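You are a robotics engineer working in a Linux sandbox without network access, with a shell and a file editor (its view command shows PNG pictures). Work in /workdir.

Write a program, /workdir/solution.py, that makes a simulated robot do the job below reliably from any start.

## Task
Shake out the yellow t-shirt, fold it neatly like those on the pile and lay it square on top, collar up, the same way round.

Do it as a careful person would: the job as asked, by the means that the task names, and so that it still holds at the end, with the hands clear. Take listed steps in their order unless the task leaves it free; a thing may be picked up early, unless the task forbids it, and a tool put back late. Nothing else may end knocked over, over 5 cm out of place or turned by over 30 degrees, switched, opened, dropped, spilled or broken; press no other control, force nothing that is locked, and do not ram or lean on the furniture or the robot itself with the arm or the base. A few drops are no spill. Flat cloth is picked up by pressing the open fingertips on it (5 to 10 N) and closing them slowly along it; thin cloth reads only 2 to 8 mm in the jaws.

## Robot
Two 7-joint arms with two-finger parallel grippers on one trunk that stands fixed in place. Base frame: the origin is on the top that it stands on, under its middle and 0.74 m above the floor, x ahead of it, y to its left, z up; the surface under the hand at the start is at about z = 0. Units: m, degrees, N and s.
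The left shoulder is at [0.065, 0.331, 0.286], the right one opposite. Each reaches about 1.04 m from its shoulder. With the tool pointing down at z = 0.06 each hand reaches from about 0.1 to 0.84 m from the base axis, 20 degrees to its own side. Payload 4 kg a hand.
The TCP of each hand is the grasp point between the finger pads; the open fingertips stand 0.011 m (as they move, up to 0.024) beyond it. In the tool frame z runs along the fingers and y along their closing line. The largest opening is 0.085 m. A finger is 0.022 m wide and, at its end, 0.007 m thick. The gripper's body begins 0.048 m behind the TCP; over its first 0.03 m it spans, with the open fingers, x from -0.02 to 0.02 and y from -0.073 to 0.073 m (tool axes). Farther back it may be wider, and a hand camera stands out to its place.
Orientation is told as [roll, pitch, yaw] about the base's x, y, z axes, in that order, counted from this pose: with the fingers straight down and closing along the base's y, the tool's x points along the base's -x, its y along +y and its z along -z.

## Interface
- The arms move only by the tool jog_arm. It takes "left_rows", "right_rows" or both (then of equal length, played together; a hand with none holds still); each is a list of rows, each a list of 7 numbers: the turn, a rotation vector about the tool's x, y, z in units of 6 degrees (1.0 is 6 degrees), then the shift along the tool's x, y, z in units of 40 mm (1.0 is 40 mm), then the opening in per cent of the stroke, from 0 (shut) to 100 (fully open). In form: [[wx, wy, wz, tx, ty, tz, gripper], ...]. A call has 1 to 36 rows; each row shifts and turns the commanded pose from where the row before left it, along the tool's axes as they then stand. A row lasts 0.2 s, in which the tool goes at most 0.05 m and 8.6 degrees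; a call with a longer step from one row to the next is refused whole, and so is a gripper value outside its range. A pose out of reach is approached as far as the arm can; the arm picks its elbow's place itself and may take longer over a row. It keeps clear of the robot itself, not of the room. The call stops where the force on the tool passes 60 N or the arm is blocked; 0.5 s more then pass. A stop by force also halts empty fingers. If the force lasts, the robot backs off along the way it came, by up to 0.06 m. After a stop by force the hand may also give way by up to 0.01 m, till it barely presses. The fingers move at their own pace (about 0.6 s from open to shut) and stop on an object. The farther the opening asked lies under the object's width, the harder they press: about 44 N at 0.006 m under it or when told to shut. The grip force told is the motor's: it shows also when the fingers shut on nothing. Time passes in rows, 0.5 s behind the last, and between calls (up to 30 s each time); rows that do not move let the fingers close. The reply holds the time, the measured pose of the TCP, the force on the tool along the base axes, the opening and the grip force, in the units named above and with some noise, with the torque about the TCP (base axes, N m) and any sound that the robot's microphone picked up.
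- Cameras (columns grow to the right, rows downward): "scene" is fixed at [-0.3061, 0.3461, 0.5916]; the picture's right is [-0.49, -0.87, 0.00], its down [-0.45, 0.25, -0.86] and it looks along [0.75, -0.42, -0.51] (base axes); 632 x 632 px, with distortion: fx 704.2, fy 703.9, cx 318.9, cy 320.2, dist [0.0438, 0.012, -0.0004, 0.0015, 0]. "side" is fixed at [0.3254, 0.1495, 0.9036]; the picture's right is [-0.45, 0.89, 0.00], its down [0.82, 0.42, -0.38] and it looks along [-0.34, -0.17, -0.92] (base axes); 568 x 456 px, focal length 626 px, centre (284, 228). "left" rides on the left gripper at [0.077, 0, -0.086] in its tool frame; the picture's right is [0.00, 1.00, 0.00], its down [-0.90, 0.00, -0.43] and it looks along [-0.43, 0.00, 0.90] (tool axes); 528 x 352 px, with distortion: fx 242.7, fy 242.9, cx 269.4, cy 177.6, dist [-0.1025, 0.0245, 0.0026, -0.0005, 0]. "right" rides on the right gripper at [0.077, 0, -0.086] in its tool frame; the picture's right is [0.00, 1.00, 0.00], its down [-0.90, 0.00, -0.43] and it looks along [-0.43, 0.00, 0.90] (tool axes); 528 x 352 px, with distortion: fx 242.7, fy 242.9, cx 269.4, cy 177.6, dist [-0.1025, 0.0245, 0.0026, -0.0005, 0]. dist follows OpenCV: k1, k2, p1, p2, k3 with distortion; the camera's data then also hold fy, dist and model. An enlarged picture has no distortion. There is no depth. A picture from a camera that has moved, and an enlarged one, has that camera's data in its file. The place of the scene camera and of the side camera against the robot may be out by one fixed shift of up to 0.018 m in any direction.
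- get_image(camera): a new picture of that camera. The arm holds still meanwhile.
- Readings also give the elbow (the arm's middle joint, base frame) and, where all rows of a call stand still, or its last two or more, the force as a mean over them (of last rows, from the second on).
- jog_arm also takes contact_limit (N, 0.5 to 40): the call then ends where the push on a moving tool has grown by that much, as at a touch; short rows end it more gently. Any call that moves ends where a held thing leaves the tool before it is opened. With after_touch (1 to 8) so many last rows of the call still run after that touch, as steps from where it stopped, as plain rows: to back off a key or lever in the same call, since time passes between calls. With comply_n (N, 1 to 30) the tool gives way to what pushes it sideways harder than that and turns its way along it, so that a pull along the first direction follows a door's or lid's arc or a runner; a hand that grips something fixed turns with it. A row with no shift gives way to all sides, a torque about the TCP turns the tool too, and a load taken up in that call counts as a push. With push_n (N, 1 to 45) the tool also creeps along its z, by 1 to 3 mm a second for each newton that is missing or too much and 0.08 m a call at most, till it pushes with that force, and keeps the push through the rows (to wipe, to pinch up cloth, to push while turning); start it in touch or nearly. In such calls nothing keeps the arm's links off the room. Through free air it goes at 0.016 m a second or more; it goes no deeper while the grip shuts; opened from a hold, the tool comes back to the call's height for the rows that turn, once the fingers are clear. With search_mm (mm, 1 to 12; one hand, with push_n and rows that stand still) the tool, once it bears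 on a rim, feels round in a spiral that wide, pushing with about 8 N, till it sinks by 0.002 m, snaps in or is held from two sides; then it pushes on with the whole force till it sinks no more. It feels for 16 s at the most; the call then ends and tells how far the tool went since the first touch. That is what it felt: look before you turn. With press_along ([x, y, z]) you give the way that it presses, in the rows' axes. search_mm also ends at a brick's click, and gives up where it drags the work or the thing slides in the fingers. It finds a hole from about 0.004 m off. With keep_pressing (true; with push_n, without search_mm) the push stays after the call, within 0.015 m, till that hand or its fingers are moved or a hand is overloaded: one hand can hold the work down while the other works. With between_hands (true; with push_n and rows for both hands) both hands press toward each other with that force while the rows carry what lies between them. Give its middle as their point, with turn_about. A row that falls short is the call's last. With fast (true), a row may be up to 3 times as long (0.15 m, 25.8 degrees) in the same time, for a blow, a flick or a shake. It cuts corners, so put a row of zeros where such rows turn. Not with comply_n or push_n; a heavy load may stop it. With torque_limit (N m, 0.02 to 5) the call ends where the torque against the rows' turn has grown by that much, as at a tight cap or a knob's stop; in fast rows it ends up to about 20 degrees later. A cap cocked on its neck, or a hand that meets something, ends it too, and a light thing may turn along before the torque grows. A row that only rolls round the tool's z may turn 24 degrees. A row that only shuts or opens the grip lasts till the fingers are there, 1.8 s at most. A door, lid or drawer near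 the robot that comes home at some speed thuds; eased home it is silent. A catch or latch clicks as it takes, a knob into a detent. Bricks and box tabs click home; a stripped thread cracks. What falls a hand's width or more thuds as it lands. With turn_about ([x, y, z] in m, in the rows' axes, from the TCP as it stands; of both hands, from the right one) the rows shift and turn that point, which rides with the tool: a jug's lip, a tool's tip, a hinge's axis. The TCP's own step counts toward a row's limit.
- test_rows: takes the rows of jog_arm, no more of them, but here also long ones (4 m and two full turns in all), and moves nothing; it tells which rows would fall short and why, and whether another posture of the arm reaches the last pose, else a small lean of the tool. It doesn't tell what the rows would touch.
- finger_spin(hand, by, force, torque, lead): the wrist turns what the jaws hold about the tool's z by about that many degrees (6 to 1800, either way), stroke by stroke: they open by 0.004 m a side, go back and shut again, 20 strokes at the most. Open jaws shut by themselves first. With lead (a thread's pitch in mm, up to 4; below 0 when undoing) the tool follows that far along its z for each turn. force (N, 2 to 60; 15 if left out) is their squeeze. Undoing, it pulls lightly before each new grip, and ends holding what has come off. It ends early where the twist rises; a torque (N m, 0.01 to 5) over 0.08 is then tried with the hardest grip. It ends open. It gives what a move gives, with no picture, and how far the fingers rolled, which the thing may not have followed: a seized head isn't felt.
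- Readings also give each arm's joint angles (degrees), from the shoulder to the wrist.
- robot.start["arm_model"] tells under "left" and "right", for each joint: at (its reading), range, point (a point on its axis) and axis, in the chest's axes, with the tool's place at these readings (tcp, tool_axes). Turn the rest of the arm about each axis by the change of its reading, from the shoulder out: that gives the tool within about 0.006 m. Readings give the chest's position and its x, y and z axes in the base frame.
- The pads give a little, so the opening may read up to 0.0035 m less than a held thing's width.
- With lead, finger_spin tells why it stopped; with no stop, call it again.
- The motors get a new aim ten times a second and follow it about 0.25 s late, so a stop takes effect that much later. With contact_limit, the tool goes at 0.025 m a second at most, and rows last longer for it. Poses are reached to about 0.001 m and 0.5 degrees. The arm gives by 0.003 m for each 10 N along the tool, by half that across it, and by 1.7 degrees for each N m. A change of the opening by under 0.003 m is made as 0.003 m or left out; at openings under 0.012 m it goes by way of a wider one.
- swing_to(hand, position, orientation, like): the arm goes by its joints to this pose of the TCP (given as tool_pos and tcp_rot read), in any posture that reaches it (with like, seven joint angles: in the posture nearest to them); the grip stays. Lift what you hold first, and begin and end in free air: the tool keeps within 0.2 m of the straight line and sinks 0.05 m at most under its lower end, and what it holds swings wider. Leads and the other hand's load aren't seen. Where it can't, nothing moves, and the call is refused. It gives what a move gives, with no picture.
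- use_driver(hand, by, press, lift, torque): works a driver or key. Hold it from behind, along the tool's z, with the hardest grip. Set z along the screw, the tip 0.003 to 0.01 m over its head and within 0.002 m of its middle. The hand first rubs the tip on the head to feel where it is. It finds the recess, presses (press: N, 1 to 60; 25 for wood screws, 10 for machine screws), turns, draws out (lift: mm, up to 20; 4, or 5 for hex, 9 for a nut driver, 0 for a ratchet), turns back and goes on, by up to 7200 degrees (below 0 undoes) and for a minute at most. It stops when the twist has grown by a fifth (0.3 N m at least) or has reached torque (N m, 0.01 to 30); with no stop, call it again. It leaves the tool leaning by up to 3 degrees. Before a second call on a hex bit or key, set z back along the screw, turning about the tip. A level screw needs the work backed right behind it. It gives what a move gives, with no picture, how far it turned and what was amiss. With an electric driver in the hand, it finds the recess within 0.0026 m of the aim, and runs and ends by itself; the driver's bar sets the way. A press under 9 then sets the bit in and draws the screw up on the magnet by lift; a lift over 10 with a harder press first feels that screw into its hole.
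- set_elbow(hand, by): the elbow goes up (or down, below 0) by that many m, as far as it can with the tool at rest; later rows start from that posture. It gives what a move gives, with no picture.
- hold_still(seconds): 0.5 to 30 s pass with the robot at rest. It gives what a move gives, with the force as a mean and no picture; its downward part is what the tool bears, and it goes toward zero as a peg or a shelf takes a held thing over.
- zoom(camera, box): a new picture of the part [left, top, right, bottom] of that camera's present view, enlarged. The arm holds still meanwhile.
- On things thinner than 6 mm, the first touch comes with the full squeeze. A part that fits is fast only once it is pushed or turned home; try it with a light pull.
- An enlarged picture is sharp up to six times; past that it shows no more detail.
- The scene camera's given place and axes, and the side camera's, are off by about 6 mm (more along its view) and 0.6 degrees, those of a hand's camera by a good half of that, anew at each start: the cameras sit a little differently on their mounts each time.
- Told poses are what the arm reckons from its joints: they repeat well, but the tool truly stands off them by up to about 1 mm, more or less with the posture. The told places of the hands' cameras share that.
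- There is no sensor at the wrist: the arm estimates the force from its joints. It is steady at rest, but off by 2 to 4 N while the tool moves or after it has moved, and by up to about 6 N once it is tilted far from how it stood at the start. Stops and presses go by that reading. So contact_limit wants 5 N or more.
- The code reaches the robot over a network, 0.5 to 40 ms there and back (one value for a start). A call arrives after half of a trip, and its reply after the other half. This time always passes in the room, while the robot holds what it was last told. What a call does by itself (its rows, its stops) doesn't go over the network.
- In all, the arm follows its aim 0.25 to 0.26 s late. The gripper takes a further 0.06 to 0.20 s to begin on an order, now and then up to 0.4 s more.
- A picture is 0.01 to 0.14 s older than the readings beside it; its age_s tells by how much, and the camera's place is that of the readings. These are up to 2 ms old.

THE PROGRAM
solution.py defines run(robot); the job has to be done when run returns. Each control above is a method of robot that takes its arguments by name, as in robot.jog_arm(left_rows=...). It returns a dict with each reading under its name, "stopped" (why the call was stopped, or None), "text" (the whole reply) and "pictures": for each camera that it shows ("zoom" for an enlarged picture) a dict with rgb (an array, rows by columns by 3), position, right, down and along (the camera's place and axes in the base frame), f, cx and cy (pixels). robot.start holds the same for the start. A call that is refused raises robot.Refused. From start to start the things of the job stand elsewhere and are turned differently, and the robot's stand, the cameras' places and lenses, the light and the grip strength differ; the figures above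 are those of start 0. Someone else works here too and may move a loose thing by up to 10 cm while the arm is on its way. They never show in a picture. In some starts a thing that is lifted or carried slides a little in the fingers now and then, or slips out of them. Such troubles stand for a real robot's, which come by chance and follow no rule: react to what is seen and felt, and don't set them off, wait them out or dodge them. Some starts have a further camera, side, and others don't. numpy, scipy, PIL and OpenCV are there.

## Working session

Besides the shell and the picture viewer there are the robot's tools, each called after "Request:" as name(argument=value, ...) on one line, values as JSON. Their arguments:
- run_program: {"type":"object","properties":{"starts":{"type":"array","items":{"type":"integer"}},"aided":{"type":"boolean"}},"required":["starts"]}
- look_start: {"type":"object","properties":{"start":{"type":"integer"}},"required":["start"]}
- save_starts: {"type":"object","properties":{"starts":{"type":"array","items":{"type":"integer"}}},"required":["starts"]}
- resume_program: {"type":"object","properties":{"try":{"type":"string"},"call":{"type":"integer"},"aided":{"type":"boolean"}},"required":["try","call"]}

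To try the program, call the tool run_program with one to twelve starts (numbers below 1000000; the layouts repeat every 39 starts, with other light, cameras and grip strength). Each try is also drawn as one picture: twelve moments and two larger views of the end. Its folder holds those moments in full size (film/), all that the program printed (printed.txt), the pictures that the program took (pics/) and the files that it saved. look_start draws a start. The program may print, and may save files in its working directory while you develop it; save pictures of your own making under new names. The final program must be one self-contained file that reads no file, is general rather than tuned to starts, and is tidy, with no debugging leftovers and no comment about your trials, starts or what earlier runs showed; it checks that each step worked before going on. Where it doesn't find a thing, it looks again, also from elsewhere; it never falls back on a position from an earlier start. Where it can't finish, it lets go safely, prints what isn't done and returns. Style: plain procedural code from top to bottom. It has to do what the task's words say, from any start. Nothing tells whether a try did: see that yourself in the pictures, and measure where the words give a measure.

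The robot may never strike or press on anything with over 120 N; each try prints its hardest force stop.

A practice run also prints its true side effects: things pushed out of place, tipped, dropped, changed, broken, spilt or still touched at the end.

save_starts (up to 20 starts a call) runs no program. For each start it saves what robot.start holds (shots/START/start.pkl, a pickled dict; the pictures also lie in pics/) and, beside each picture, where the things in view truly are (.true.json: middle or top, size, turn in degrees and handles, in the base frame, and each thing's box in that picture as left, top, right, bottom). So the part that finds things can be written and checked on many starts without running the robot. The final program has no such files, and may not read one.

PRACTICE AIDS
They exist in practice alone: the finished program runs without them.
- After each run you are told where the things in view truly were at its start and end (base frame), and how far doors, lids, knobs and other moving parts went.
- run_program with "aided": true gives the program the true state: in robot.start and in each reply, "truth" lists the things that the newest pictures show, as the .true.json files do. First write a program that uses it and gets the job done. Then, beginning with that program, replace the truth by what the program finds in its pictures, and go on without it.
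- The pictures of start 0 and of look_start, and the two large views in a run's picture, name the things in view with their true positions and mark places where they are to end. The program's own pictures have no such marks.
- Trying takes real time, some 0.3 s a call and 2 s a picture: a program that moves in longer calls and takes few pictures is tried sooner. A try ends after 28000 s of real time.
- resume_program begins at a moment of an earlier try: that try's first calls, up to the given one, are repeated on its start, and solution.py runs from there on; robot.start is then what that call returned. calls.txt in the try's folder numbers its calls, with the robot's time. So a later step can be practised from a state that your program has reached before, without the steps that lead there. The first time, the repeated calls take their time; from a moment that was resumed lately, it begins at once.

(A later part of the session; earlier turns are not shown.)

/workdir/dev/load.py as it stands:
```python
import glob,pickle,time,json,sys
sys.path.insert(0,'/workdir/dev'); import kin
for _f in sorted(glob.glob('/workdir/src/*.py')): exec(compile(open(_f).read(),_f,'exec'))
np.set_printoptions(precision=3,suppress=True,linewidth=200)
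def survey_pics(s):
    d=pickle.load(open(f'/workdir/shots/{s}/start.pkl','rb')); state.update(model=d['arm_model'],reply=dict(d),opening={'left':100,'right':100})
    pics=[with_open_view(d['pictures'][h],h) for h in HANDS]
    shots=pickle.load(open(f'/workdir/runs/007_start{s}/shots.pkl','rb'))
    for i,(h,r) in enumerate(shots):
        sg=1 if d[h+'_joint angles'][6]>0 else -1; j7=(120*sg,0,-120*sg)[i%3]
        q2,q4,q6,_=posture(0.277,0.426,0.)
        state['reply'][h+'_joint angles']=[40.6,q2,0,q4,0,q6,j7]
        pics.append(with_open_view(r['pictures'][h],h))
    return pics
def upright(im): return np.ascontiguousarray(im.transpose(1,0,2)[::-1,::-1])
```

```bash
cd /workdir; for k in 63 46; do echo "=== $k"; grep -v -E "plan|closed|release|pinched" runs/015_start$k/log.txt | cut -c1-170; done
```

```text
=== 63
   39   59 #15 mark 0.020
   39   59 #15 mark 0.007
   39   59 #15 pile {'frame': array([ 0.343, -0.425,  0.   ]), 'size': array([0.24 , 0.214]), 'height': np.float64(0.04000000000000001)} {'centre': [0.347, -0.42, 0.052],
   47   73 #20 felt 0.056500036554081104
   50   77 #22 mark 0.019
   50   77 #22 mark 0.006
   50   77 #22 pile {'frame': array([ 0.348, -0.427,  0.   ]), 'size': array([0.23 , 0.206]), 'height': np.float64(0.056500036554081104)} {'centre': [0.347, -0.42, 0.052]
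   64  108 #24 VIEW 1 None 1 area 0.030 ([[0.339, 0.059], [0.41, 0.016], [0.414, -0.041], [0.355, 0.129]], [0.519, 0.031, 0.009], 0.18, 0.088)
   68  113 #26 swing left
   88  273 #33 DONE lay_in_line
   92  280 #35 VIEW 2 lay_in_line 1 area 0.061 ([[0.433, 0.086], [0.277, -0.061], [0.327, -0.053], [0.547, 0.313]], [0.457, 0.104, 0.002], 0.35, 0.043)
   99  288 #37 swing right
  112  405 #41 swing left
  122  490 #45 DONE lay_in_line
  127  499 #49 VIEW 3 lay_in_line 2 area 0.085 ([[0.389, 0.094], [0.327, 0.318], [0.373, -0.002], [0.55, -0.052]], [0.546, -0.117, 0.004], 0.47, 0.039)
  139  516 #51 swing left
  148  647 #54 stretched 0.525 l[ 0.386  0.314  0.476 90.003] F[-0.3, -2.3, 0.6] w4.2/32 e0.01 r[  0.385  -0.224   0.478 -79.014] F[-0.4, 0.8, -0.7] w4.6/34 e0.01
  160  865 #59 DONE lay_by_tips
  168  880 #63 swing right
  171  885 #66 VIEW 4 lay_by_tips 3 area 0.094 ([[0.354, 0.139], [0.591, 0.309], [0.343, 0.069], [0.503, -0.206]], [0.491, -0.176, 0.008], 0.52, 0.029)
  181  898 #68 swing right
  185  902 #70 swing right
  194 1003 #73 stretched 0.412 l[  0.365   0.177   0.476 132.91 ] F[1.0, -3.1, 0.2] w3.4/26 e0.00 r[  0.366  -0.247   0.477 -95.213] F[-0.1, 2.9, -0.6] w5.3/28 e0.00
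  205 1132 #78 DONE lay_by_tips
  214 1143 #82 swing left
  216 1145 #83 swing right
  216 1146 #84 VIEW 5 lay_by_tips 2 area 0.069 ([[0.575, 0.175], [0.293, 0.143], [0.525, 0.105], [0.493, -0.201]], [0.505, -0.175, 0.012], 0.39, 0.042)
  238 1277 #89 swing right
  249 1367 #93 DONE lay_in_line
  252 1373 #95 VIEW 6 lay_in_line 1 area 0.081 ([[0.354, 0.108], [0.18, -0.091], [0.431, 0.143], [0.585, 0.201]], [0.397, 0.298, 0.012], 0.46, 0.036)
  263 1389 #97 swing right
  276 1550 #100 swing right
  280 1597 #101 stretched 0.551 l[  0.386   0.286   0.478 243.585] F[-1.4, -4.1, -1.0] w3.0/25 e0.00 r[   0.385   -0.278    0.48  -109.917] F[0.4, 1.4, 0.2] w4.6/35 e0.00
  282 1620 #103 swing left
  292 1746 #107 DONE lay_by_tips
  297 1752 #109 swing right
  304 1760 #112 swing left
  306 1763 #113 swing right
  309 1769 #116 VIEW 7 lay_by_tips 3 area 0.115 ([[0.432, -0.08], [0.596, -0.306], [0.285, -0.158], [0.606, 0.228]], [0.36, 0.119, 0.002], 0.64, 0.032)
  323 1788 #119 swing right
  347 2033 #122 stretched 0.375 l[ 0.213  0.095  0.478 49.713] F[1.6, 1.0, -0.5] w3.4/34 e0.00 r[  0.595   0.029   0.478 -65.058] F[-1.8, -2.0, -2.7] w3.0/26 e0.01
  360 2146 #127 DONE lay_by_tips
  370 2159 #133 swing right
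  370 2160 #134 VIEW 8 lay_by_tips 3 area 0.145 ([[0.496, 0.118], [0.559, -0.177], [0.173, -0.118], [0.406, 0.235]], [0.21, 0.163, 0.002], 0.8, 0.028)
  370 2160 #134 hem None
  381 2174 #136 swing right
  395 2306 #139 stretched 0.439 l[  0.405   0.209   0.475 124.222] F[0.4, -3.7, 0.8] w4.6/29 e0.01 r[   0.405   -0.241    0.476 -115.236] F[-0.7, 3.5, 0.4] w4.2/26 e0.00
  397 2319 #141 swing right
  406 2413 #145 DONE lay_by_tips
  411 2421 #149 VIEW 9 lay_by_tips 2 area 0.132 ([[0.254, 0.168], [0.281, -0.169], [0.602, -0.225], [0.583, 0.169]], [0.528, 0.049, 0.006], 0.72, 0.033)
  411 2421 #149 hem (array([ 0.252,  0.167,  0.288, -0.173]), '0.342')
  411 2421 #149 fit [[0, -1], [1, 1]] [ 0.222 -0.005  6.444] 0.065
  417 2426 #151 swing right
  425 2498 #155 stretched 0.324 l[  0.2     0.133   0.542 147.523] F[0.0, -0.7, 0.9] w2.3/41 e0.03 r[  0.482  -0.05    0.542 -32.286] F[-3.4, 1.3, -1.0] w4.2/14 e0.02
  433 2557 #159 swing left
  438 2603 #161 DONE lay_by_hem
  446 2615 #165 swing left
  453 2624 #168 swing left
  455 2628 #171 VIEW 10 lay_by_hem 4 area 0.167 ([[0.345, 0.341], [0.627, 0.159], [0.399, -0.167], [0.186, 0.023]], [0.229, -0.149, 0.002], 0.91, 0.022)
  455 2628 #171 hem (array([0.639, 0.148, 0.359, 0.336]), '0.337')
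  455 2628 #171 fit [[0, -1], [1, 1]] [  0.493   0.249 237.441] 0.008
  455 2628 #171 reach [0.206 0.2  ]
  460 2633 #173 swing right
  466 2652 #175 DONE stroke_sleeve
  473 2679 #177 DONE stroke_sleeve
  479 2727 #181 VIEW 11 stroke_sleeve 2 area 0.172 ([[0.337, 0.363], [0.542, 0.1], [0.314, -0.207], [0.081, 0.117]], [0.068, -0.057, 0.002], 0.94, 0.025)
  479 2727 #181 hem (array([0.549, 0.098, 0.343, 0.366]), '0.338')
  479 2727 #181 fit [[0, -1], [1, 1]] [  0.447   0.236 219.548] 0.009
  479 2727 #181 reach [0.262 0.197]
  487 2788 #183 DONE stroke_sleeve
  495 2839 #187 swing left
  497 2855 #190 VIEW 12 stroke_sleeve 3 area 0.159 ([[0.349, 0.388], [0.457, 0.072], [0.156, -0.136], [0.034, 0.221]], [0.015, 0.069, 0.002], 0.87, 0.037)
  497 2856 #190 hem (array([0.461, 0.063, 0.361, 0.383]), '0.335')
  497 2856 #190 fit [[0, -1], [1, 1]] [  0.419   0.244 202.954] 0.036
  505 2913 #192 swing left
  514 2996 #196 swing left
  516 3011 #197 stretched 0.320 l[  0.226   0.091   0.545 182.044] F[2.9, 1.3, 0.0] w2.7/17 e0.00 r[   0.558    0.101    0.541 -177.85 ] F[-3.0, -1.1, -1.7] w3.0/41 e0.02
  528 3108 #202 DONE lay_by_hem
  534 3116 #204 swing right
  542 3126 #209 swing left
  542 3127 #210 VIEW 13 lay_by_hem 3 area 0.165 ([[0.218, -0.146], [0.543, -0.158], [0.608, 0.203], [0.241, 0.256]], [0.406, 0.315, 0.002], 0.9, 0.028)
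  542 3127 #210 hem (array([ 0.219, -0.148,  0.549, -0.164]), '0.330')
  542 3127 #210 fit [[0, -1], [1, 1]] [ 0.393 -0.156 87.104] 0.004
  542 3127 #210 reach [0.207 0.203]
  548 3135 #212 swing left
  552 3153 #213 DONE stroke_sleeve
  557 3159 #215 swing right
  561 3166 #217 swing right
  564 3182 #218 DONE stroke_sleeve
  570 3189 #220 swing left
  575 3195 #223 swing left
  578 3198 #224 swing right
  578 3198 #225 VIEW 14 stroke_sleeve 2 area 0.162 ([[0.233, -0.126], [0.541, -0.127], [0.677, 0.24], [0.232, 0.264]], [0.406, 0.33, 0.002], 0.91, 0.03)
  578 3199 #225 hem (array([ 0.238, -0.119,  0.558, -0.111]), '0.320')
  578 3199 #225 fit [[0, -1], [1, 1]] [ 0.401 -0.127 87.292] 0.015
  590 3217 #228 swing left
  593 3220 #229 swing right
  603 3318 #232 swing left
  605 3335 #233 stretched 0.471 l[ 0.411  0.281  0.479 68.093] F[-2.1, -0.8, 0.2] w5.3/29 e0.00 r[  0.324  -0.195   0.476 -83.109] F[1.9, 1.6, -1.4] w3.0/27 e0.01
  616 3428 #238 DONE lay_by_tips
  621 3434 #240 swing left
  623 3435 #241 swing right
  625 3439 #244 VIEW 15 lay_by_tips 2 area 0.144 ([[0.233, 0.274], [0.184, -0.065], [0.525, -0.207], [0.63, 0.228]], [0.533, 0.06, 0.002], 0.8, 0.032)
  625 3439 #244 hem (array([ 0.237,  0.267,  0.189, -0.067]), '0.337')
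  625 3439 #244 fit [[0, -1], [1, 1]] [ 0.177  0.106 -8.578] 0.049
  631 3446 #246 swing left
  639 3519 #250 swing right
  641 3540 #251 stretched 0.310 l[  0.254   0.096   0.542 139.548] F[0.9, -0.6, 0.8] w3.0/41 e0.01 r[  0.498  -0.115   0.544 -40.677] F[-1.8, 0.3, -1.5] w3.4/27 e0.01
  650 3621 #255 swing left
  656 3676 #257 DONE lay_by_hem
  661 3682 #259 swing left
  666 3689 #262 swing right
  672 3697 #265 swing right
  676 3703 #268 swing left
  676 3703 #269 VIEW 16 lay_by_hem 4 area 0.169 ([[0.413, 0.289], [0.672, 0.078], [0.398, -0.211], [0.18, 0.001]], [0.243, -0.173, 0.002], 0.92, 0.028)
  676 3704 #269 hem (array([0.686, 0.076, 0.432, 0.292]), '0.333')
  676 3704 #269 fit [[0, -1], [1, 1]] [  0.56    0.183 228.282] 0.007
  676 3704 #269 reach [0.205 0.208]
  684 3713 #272 swing right
  687 3732 #273 DONE stroke_sleeve
  692 3738 #275 swing right
  697 3744 #277 swing left
  699 3746 #278 swing right
  702 3758 #279 DONE stroke_sleeve
  715 3780 #285 swing right
  715 3781 #286 VIEW 17 stroke_sleeve 3 area 0.169 ([[0.386, 0.219], [0.68, 0.08], [0.533, -0.289], [0.205, -0.048]], [0.339, -0.267, 0.002], 0.93, 0.029)
  715 3781 #286 hem (array([0.693, 0.084, 0.395, 0.222]), '0.328')
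  715 3781 #286 fit [[0, -1], [1, 1]] [  0.553   0.155 244.212] 0.009
  715 3781 #286 reach [0.218 0.247]
  721 3789 #288 CRASH Traceback (most recent call last):
  File "solution.py", line 1465, in run
    try: (globals().get("dev_run") or _run)(Spy(robot))
         ~~~~~~~~~~~~~~~~~~~~~~~~~~~~~~~~~~^^^^^^^^^^^^
  File "solution.py", line 1370, in run
    fold_and_stack(*spread_out())
                    ~~~~~~~~~~^^
  File "solution.py", line 1180, in spread_out
    stroke_sleeve(frame, side, out)
    ~~~~~~~~~~~~~^^^^^^^^^^^^^^^^^^
  File "solution.py", line 1417, in w
    out = g(*a, **k); f(out, *a, **k); return out
  File "solution.py", line 1137, in stroke_sleeve
    go_to(paths, 0.1)
    ~~~~~^^^^^^^^^^^^
  File "solution.py", line 449, in go_to
    travel(goals, clear)
    ~~~~~~^^^^^^^^^^^^^^
  File "solution.py", line 433, in travel
    move({hand: path[0] for hand, path in paths.items()}, paths)
    ~~~~^^^^^^^^^^^^^^^^^^^^^^^^^^^^^^^^^^^^^^^^^^^^^^^^^^^^^^^^
  File "solution.py", line 1455, in move
    _move(*steps, **k)
    ~~~~~^^^^^^^^^^^^^
  File "solution.py", line 353, in move
    keep_on_course(hand, path[part[-1] + 1])
    ~~~~~~~~~~~~~~^^^^^^^^^^^^^^^^^^^^^^^^^^
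  File "solution.py", line 361, in keep_on_course
    swing(hand, goal)
    ~~~~~^^^^^^^^^^^^
  File "solution.py", line 1417, in w
    out = g(*a, **k); f(out, *a, **k); return out
  File "solution.py", line 374, in swing
    command("swing_to", hand=hand, position=(pose[:3] - fingertips(state["opening"][hand]) * axes[:, 2]).tolist(),
    ~~~~~~~^^^^^^^^^^^^^^^^^^^^^^^^^^^^^^^^^^^^^^^^^^^^^^^^^^^^^^^^^^^^^^^^^^^^^^^^^^^^^^^^^^^^^^^^^^^^^^^^^^^^^^^
            orientation=Rotation.from_matrix(axes @ TOOL_DOWN).as_euler("xyz", degrees=True).tolist(),
            ^^^^^^^^^^^^^^^^^^^^^^^^^^^^^^^^^^^^^^^^^^^^^^^^^^^^^^^^^^^^^^^^^^^^^^^^^^^^^^^^^^^^^^^^^^
            like=[float(angle) for angle in angles])
            ^^^^^^^^^^^^^^^^^^^^^^^^^^^^^^^^^^^^^^^^
  File "solution.py", line 289, in command
    state["reply"] = getattr(state["robot"], name)(**arguments)
                     ~~~~~~~~~~~~~~~~~~~~~~~~~~~~~^^^^^^^^^^^^^
  File "solution.py", line 1401, in call
    if state["reply"]["t"] > DEV["limit"] or os.path.exists("/workdir/STOP"): raise SystemError("too long")
                                                                              ^^^^^^^^^^^^^^^^^^^^^^^^^^^^^
SystemError: too long

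  721 3789 #288 TRUTH {'name': 'yellow t-shirt', 'centre': [0.436, -0.073, 0.004], 'corners': [[0.566, -0.305, 0.022], [0.688, 0.081, 0.012], [0.386, 0.219, 0.02], [0.186
  721 3789 #288 END
=== 46
   37   50 #14 mark 0.021
   37   50 #14 mark 0.008
   37   50 #14 pile {'frame': array([ 0.544, -0.334, 45.   ]), 'size': array([0.233, 0.208]), 'height': np.float64(0.05200000000000001)} {'centre': [0.542, -0.335, 0.052]
   45   63 #18 felt 0.05630007310810652
   47   67 #20 mark 0.022
   47   67 #20 mark 0.007
   47   67 #20 pile {'frame': array([ 0.544, -0.334, 45.   ]), 'size': array([0.232, 0.206]), 'height': np.float64(0.05630007310810652)} {'centre': [0.542, -0.335, 0.052]
   64  103 #22 swing left
   64  104 #23 VIEW 1 None 1 area 0.031 ([[0.144, -0.079], [0.222, -0.054], [0.268, -0.088], [0.101, -0.021]], [0.284, 0.037, 0.009], 0.17, 0.088)
   70  110 #25 swing right
   82  211 #29 swing left
   94  334 #34 swing right
   94  334 #34 DONE lay_in_line
  100  342 #36 swing right
  100  343 #37 VIEW 2 lay_in_line 1 area 0.060 ([[0.114, -0.081], [0.153, -0.071], [0.188, -0.361], [0.282, -0.26]], [0.291, -0.456, 0.028], 0.34, 0.053)
  108  353 #39 swing left
  110  355 #40 swing right
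  128  602 #44 swing right
  134  709 #46 swing right
  144  901 #50 DONE lay_in_line
  149  906 #52 swing left
  149  907 #53 VIEW 3 lay_in_line 1 area 0.055 ([[0.204, 0.038], [0.213, 0.087], [0.409, -0.253], [0.346, -0.311]], [0.322, -0.348, 0.007], 0.31, 0.06)
  165  927 #56 swing right
  178 1077 #59 swing left
  181 1116 #60 stretched 0.489 l[  0.132   0.078   0.48  152.056] F[-1.8, -1.1, -0.4] w4.1/33 e0.02 r[   0.514   -0.245    0.477 -213.573] F[-2.9, 3.0, 0.2] w4.1/44 e0.01
  184 1137 #62 swing left
  195 1239 #66 DONE lay_by_tips
  200 1244 #68 swing left
  204 1250 #71 swing left
  207 1255 #74 VIEW 4 lay_by_tips 3 area 0.067 ([[0.261, 0.198], [0.258, 0.235], [0.429, -0.09], [0.43, -0.153]], [0.628, -0.101, 0.008], 0.39, 0.03)
  214 1262 #76 swing right
  227 1370 #80 swing left
  237 1478 #84 DONE lay_in_line
  242 1484 #86 swing right
  245 1490 #89 VIEW 5 lay_in_line 2 area 0.083 ([[0.278, -0.063], [0.207, 0.074], [0.274, 0.055], [0.305, -0.463]], [0.216, -0.226, 0.002], 0.47, 0.03)
  254 1506 #91 swing left
  259 1512 #93 swing left
  262 1516 #94 swing right
  272 1646 #97 stretched 0.560 l[  0.155   0.143   0.477 147.616] F[-2.0, -1.1, -1.3] w2.7/44 e0.00 r[   0.521   -0.297    0.478 -249.522] F[-1.9, 3.5, -0.7] w4.4/38 e0.0
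  283 1779 #102 DONE lay_by_tips
  290 1790 #104 swing right
  299 1804 #111 swing right
  299 1804 #112 VIEW 6 lay_by_tips 4 area 0.108 ([[0.301, -0.046], [0.294, 0.292], [0.182, -0.064], [0.655, -0.142]], [0.437, -0.186, 0.002], 0.61, 0.022)
  308 1821 #114 swing left
  330 2008 #118 stretched 0.368 l[  0.435  -0.01    0.481 271.464] F[-4.4, 0.2, -3.0] w3.1/43 e0.02 r[   0.192   -0.302    0.478 -189.509] F[0.8, 2.1, -0.6] w3.7/43 e0.17
  340 2119 #122 swing right
  348 2191 #125 swing right
  348 2191 #125 DONE lay_by_tips
  354 2196 #127 swing right
  361 2205 #131 swing left
  366 2212 #134 swing right
  368 2215 #137 VIEW 7 lay_by_tips 4 area 0.117 ([[0.37, -0.187], [0.275, 0.131], [0.03, -0.167], [0.386, -0.228]], [0.244, -0.354, 0.002], 0.66, 0.041)
  368 2216 #137 hem None
  377 2229 #139 swing right
  397 2423 #142 stretched 0.341 l[ 0.393  0.135  0.48  36.568] F[-4.7, -3.2, -0.9] w2.7/32 e0.02 r[   0.27    -0.196    0.476 -242.805] F[0.1, 4.7, 0.0] w4.4/45 e0.01
  408 2532 #147 DONE lay_by_tips
  412 2539 #149 swing left
  421 2547 #153 swing left
  421 2548 #154 VIEW 8 lay_by_tips 2 area 0.126 ([[0.133, -0.056], [0.136, 0.218], [0.495, 0.069], [0.257, -0.198]], [0.381, -0.189, 0.003], 0.7, 0.042)
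  421 2548 #154 hem None
  443 2739 #162 DONE lay_in_line
  449 2745 #164 swing right
  452 2750 #167 VIEW 9 lay_in_line 2 area 0.058 ([[0.208, -0.368], [0.181, -0.234], [0.28, -0.055], [0.314, -0.176]], [0.223, 0.091, 0.008], 0.34, 0.041)
  461 2763 #169 swing left
  468 2771 #171 swing left
  481 2913 #174 swing right
  484 2948 #175 stretched 0.521 l[  0.164   0.126   0.477 120.509] F[0.1, -2.5, -0.9] w4.4/38 e0.00 r[   0.508   -0.281    0.48  -223.228] F[-2.7, 3.9, -0.3] w3.1/32 e0.0
  491 3027 #179 swing left
  498 3088 #181 DONE lay_by_tips
  503 3094 #183 swing right
  509 3102 #188 swing left
  513 3108 #191 swing right
  513 3109 #192 VIEW 10 lay_by_tips 4 area 0.092 ([[0.65, -0.15], [0.344, -0.187], [0.197, 0.172], [0.344, -0.036]], [0.338, 0.241, 0.001], 0.53, 0.03)
  522 3122 #194 swing right
  532 3235 #197 stretched 0.359 l[  0.41    0.055   0.476 122.192] F[-2.4, -0.7, -0.1] w3.1/44 e0.00 r[   0.224   -0.266    0.478 -177.259] F[0.9, 3.4, 1.1] w2.7/45 e0.01
  543 3354 #202 DONE lay_by_tips
  548 3358 #204 swing right
  554 3364 #209 swing left
  556 3365 #210 swing right
  556 3366 #211 VIEW 11 lay_by_tips 3 area 0.157 ([[0.329, -0.306], [0.036, -0.168], [0.23, 0.165], [0.488, -0.127]], [0.469, 0.052, 0.002], 0.87, 0.024)
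  556 3366 #211 hem None
  583 3530 #216 swing right
  585 3552 #217 stretched 0.310 l[  0.366   0.08    0.479 109.554] F[-3.2, -2.7, -1.8] w3.1/28 e0.01 r[   0.257   -0.223    0.48  -155.89 ] F[1.7, 5.2, 0.8] w4.8/38 e0.01
  596 3676 #222 DONE lay_by_tips
  607 3692 #230 VIEW 12 lay_by_tips 4 area 0.153 ([[0.103, -0.142], [0.17, 0.152], [0.547, 0.072], [0.35, -0.3]], [0.488, -0.203, 0.002], 0.84, 0.026)
  607 3692 #230 hem (array([ 0.178,  0.15 ,  0.054, -0.144]), '0.319')
  607 3692 #230 fit [[0, -1], [1, 1]] [  0.104   0.009 -25.928] 0.028
  621 3779 #235 stretched 0.297 l[  0.423   0.088   0.543 217.932] F[-4.1, -1.7, -0.5] w4.4/12 e0.01 r[   0.181   -0.104    0.541 -141.87 ] F[2.5, 3.1, -1.2] w3.1/37 e0.0
  629 3857 #239 swing left
  635 3901 #241 DONE lay_by_hem
  642 3909 #243 swing left
  644 3910 #244 swing right
  648 3915 #247 swing right
  652 3920 #250 swing right
  656 3924 #253 swing left
  658 3926 #254 swing right
  658 3926 #255 VIEW 13 lay_by_hem 4 area 0.148 ([[0.309, -0.244], [0.588, -0.095], [0.345, 0.174], [0.114, -0.058]], [0.168, 0.091, 0.003], 0.82, 0.026)
  658 3927 #255 hem (array([ 0.334, -0.304,  0.6  , -0.098]), '0.336')
  658 3927 #255 fit [[0, -1], [1, 1]] [  0.469  -0.228 130.435] 0.034
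  663 3933 #257 swing right
  674 3996 #262 stretched 0.303 l[ 0.473  0.001  0.543 14.178] F[-3.3, 1.7, -1.3] w3.1/45 e0.02 r[   0.168   -0.077    0.541 -165.705] F[2.1, 1.2, -1.6] w3.7/33 e0.03
  686 4080 #267 DONE lay_by_hem
  691 4086 #269 swing right
  697 4093 #272 swing left
  704 4101 #275 swing right
  710 4107 #278 swing left
  713 4111 #279 swing right
  713 4112 #280 VIEW 14 lay_by_hem 4 area 0.160 ([[0.109, 0.164], [0.4, 0.258], [0.537, -0.108], [0.146, -0.163]], [0.316, -0.218, 0.003], 0.88, 0.036)
  713 4113 #280 hem (array([0.406, 0.258, 0.086, 0.16 ]), '0.335')
  713 4113 #280 fit [[0, -1], [1, 1]] [  0.241   0.223 -78.433] 0.029
  722 4126 #281 CRASH Traceback (most recent call last):
  File "solution.py", line 1465, in run
    try: (globals().get("dev_run") or _run)(Spy(robot))
         ~~~~~~~~~~~~~~~~~~~~~~~~~~~~~~~~~~^^^^^^^^^^^^
  File "solution.py", line 1370, in run
    fold_and_stack(*spread_out())
                    ~~~~~~~~~~^^
  File "solution.py", line 1184, in spread_out
    lay_anew(view, hem, frame is not None, failures)
    ~~~~~~~~^^^^^^^^^^^^^^^^^^^^^^^^^^^^^^^^^^^^^^^^
  File "solution.py", line 1162, in lay_anew
    lay_by_tips(view, sleeve_ends(view, hem[1]))
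    ~~~~~~~~~~~^^^^^^^^^^^^^^^^^^^^^^^^^^^^^^^^^
  File "solution.py", line 1417, in w
    out = g(*a, **k); f(out, *a, **k); return out
  File "solution.py", line 1113, in lay_by_tips
    pinch(within_reach(paths), 50)
    ~~~~~^^^^^^^^^^^^^^^^^^^^^^^^^
  File "solution.py", line 1417, in w
    out = g(*a, **k); f(out, *a, **k); return out
  File "solution.py", line 1417, in w
    out = g(*a, **k); f(out, *a, **k); return out
  File "solution.py", line 954, in pinch
    go_to({hand: np.vstack([stage(0.12, opening)[hand], path]) for hand, path in paths.items()})
    ~~~~~^^^^^^^^^^^^^^^^^^^^^^^^^^^^^^^^^^^^^^^^^^^^^^^^^^^^^^^^^^^^^^^^^^^^^^^^^^^^^^^^^^^^^^^
  File "solution.py", line 449, in go_to
    travel(goals, clear)
    ~~~~~~^^^^^^^^^^^^^^
  File "solution.py", line 433, in travel
    move({hand: path[0] for hand, path in paths.items()}, paths)
    ~~~~^^^^^^^^^^^^^^^^^^^^^^^^^^^^^^^^^^^^^^^^^^^^^^^^^^^^^^^^
  File "solution.py", line 1455, in move
    _move(*steps, **k)
    ~~~~~^^^^^^^^^^^^^
  File "solution.py", line 351, in move
    command("jog_arm", **{hand + "_rows": rows[hand][part].tolist() for hand in rows}, **options)
    ~~~~~~~^^^^^^^^^^^^^^^^^^^^^^^^^^^^^^^^^^^^^^^^^^^^^^^^^^^^^^^^^^^^^^^^^^^^^^^^^^^^^^^^^^^^^^
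  File "solution.py", line 289, in command
    state["reply"] = getattr(state["robot"], name)(**arguments)
                     ~~~~~~~~~~~~~~~~~~~~~~~~~~~~~^^^^^^^^^^^^^
  File "solution.py", line 1401, in call
    if state["reply"]["t"] > DEV["limit"] or os.path.exists("/workdir/STOP"): raise SystemError("too long")
                                                                              ^^^^^^^^^^^^^^^^^^^^^^^^^^^^^
SystemError: too long

  722 4126 #281 TRUTH {'name': 'yellow t-shirt', 'centre': [0.287, -0.005, 0.005], 'corners': [[0.537, -0.108, 0.015], [0.401, 0.262, 0.021], [0.097, 0.169, 0.001], [0.09
  722 4126 #281 END
```

```bash
cd /workdir; python3 dev/views.py v/a.png 9 220 runs/015_start63 runs/015_start46 runs/015_start43 && python3 dev/views.py v/b.png 9 220 runs/015_start50 runs/015_start52 runs/015_start61 && python3 dev/views.py v/c.png 9 220 runs/015_start41 runs/015_start47 runs/015_start69 && python3 dev/views.py v/d.png 9 220 runs/015_start44 runs/015_start55 runs/015_start56
```

```text
(no output)
```

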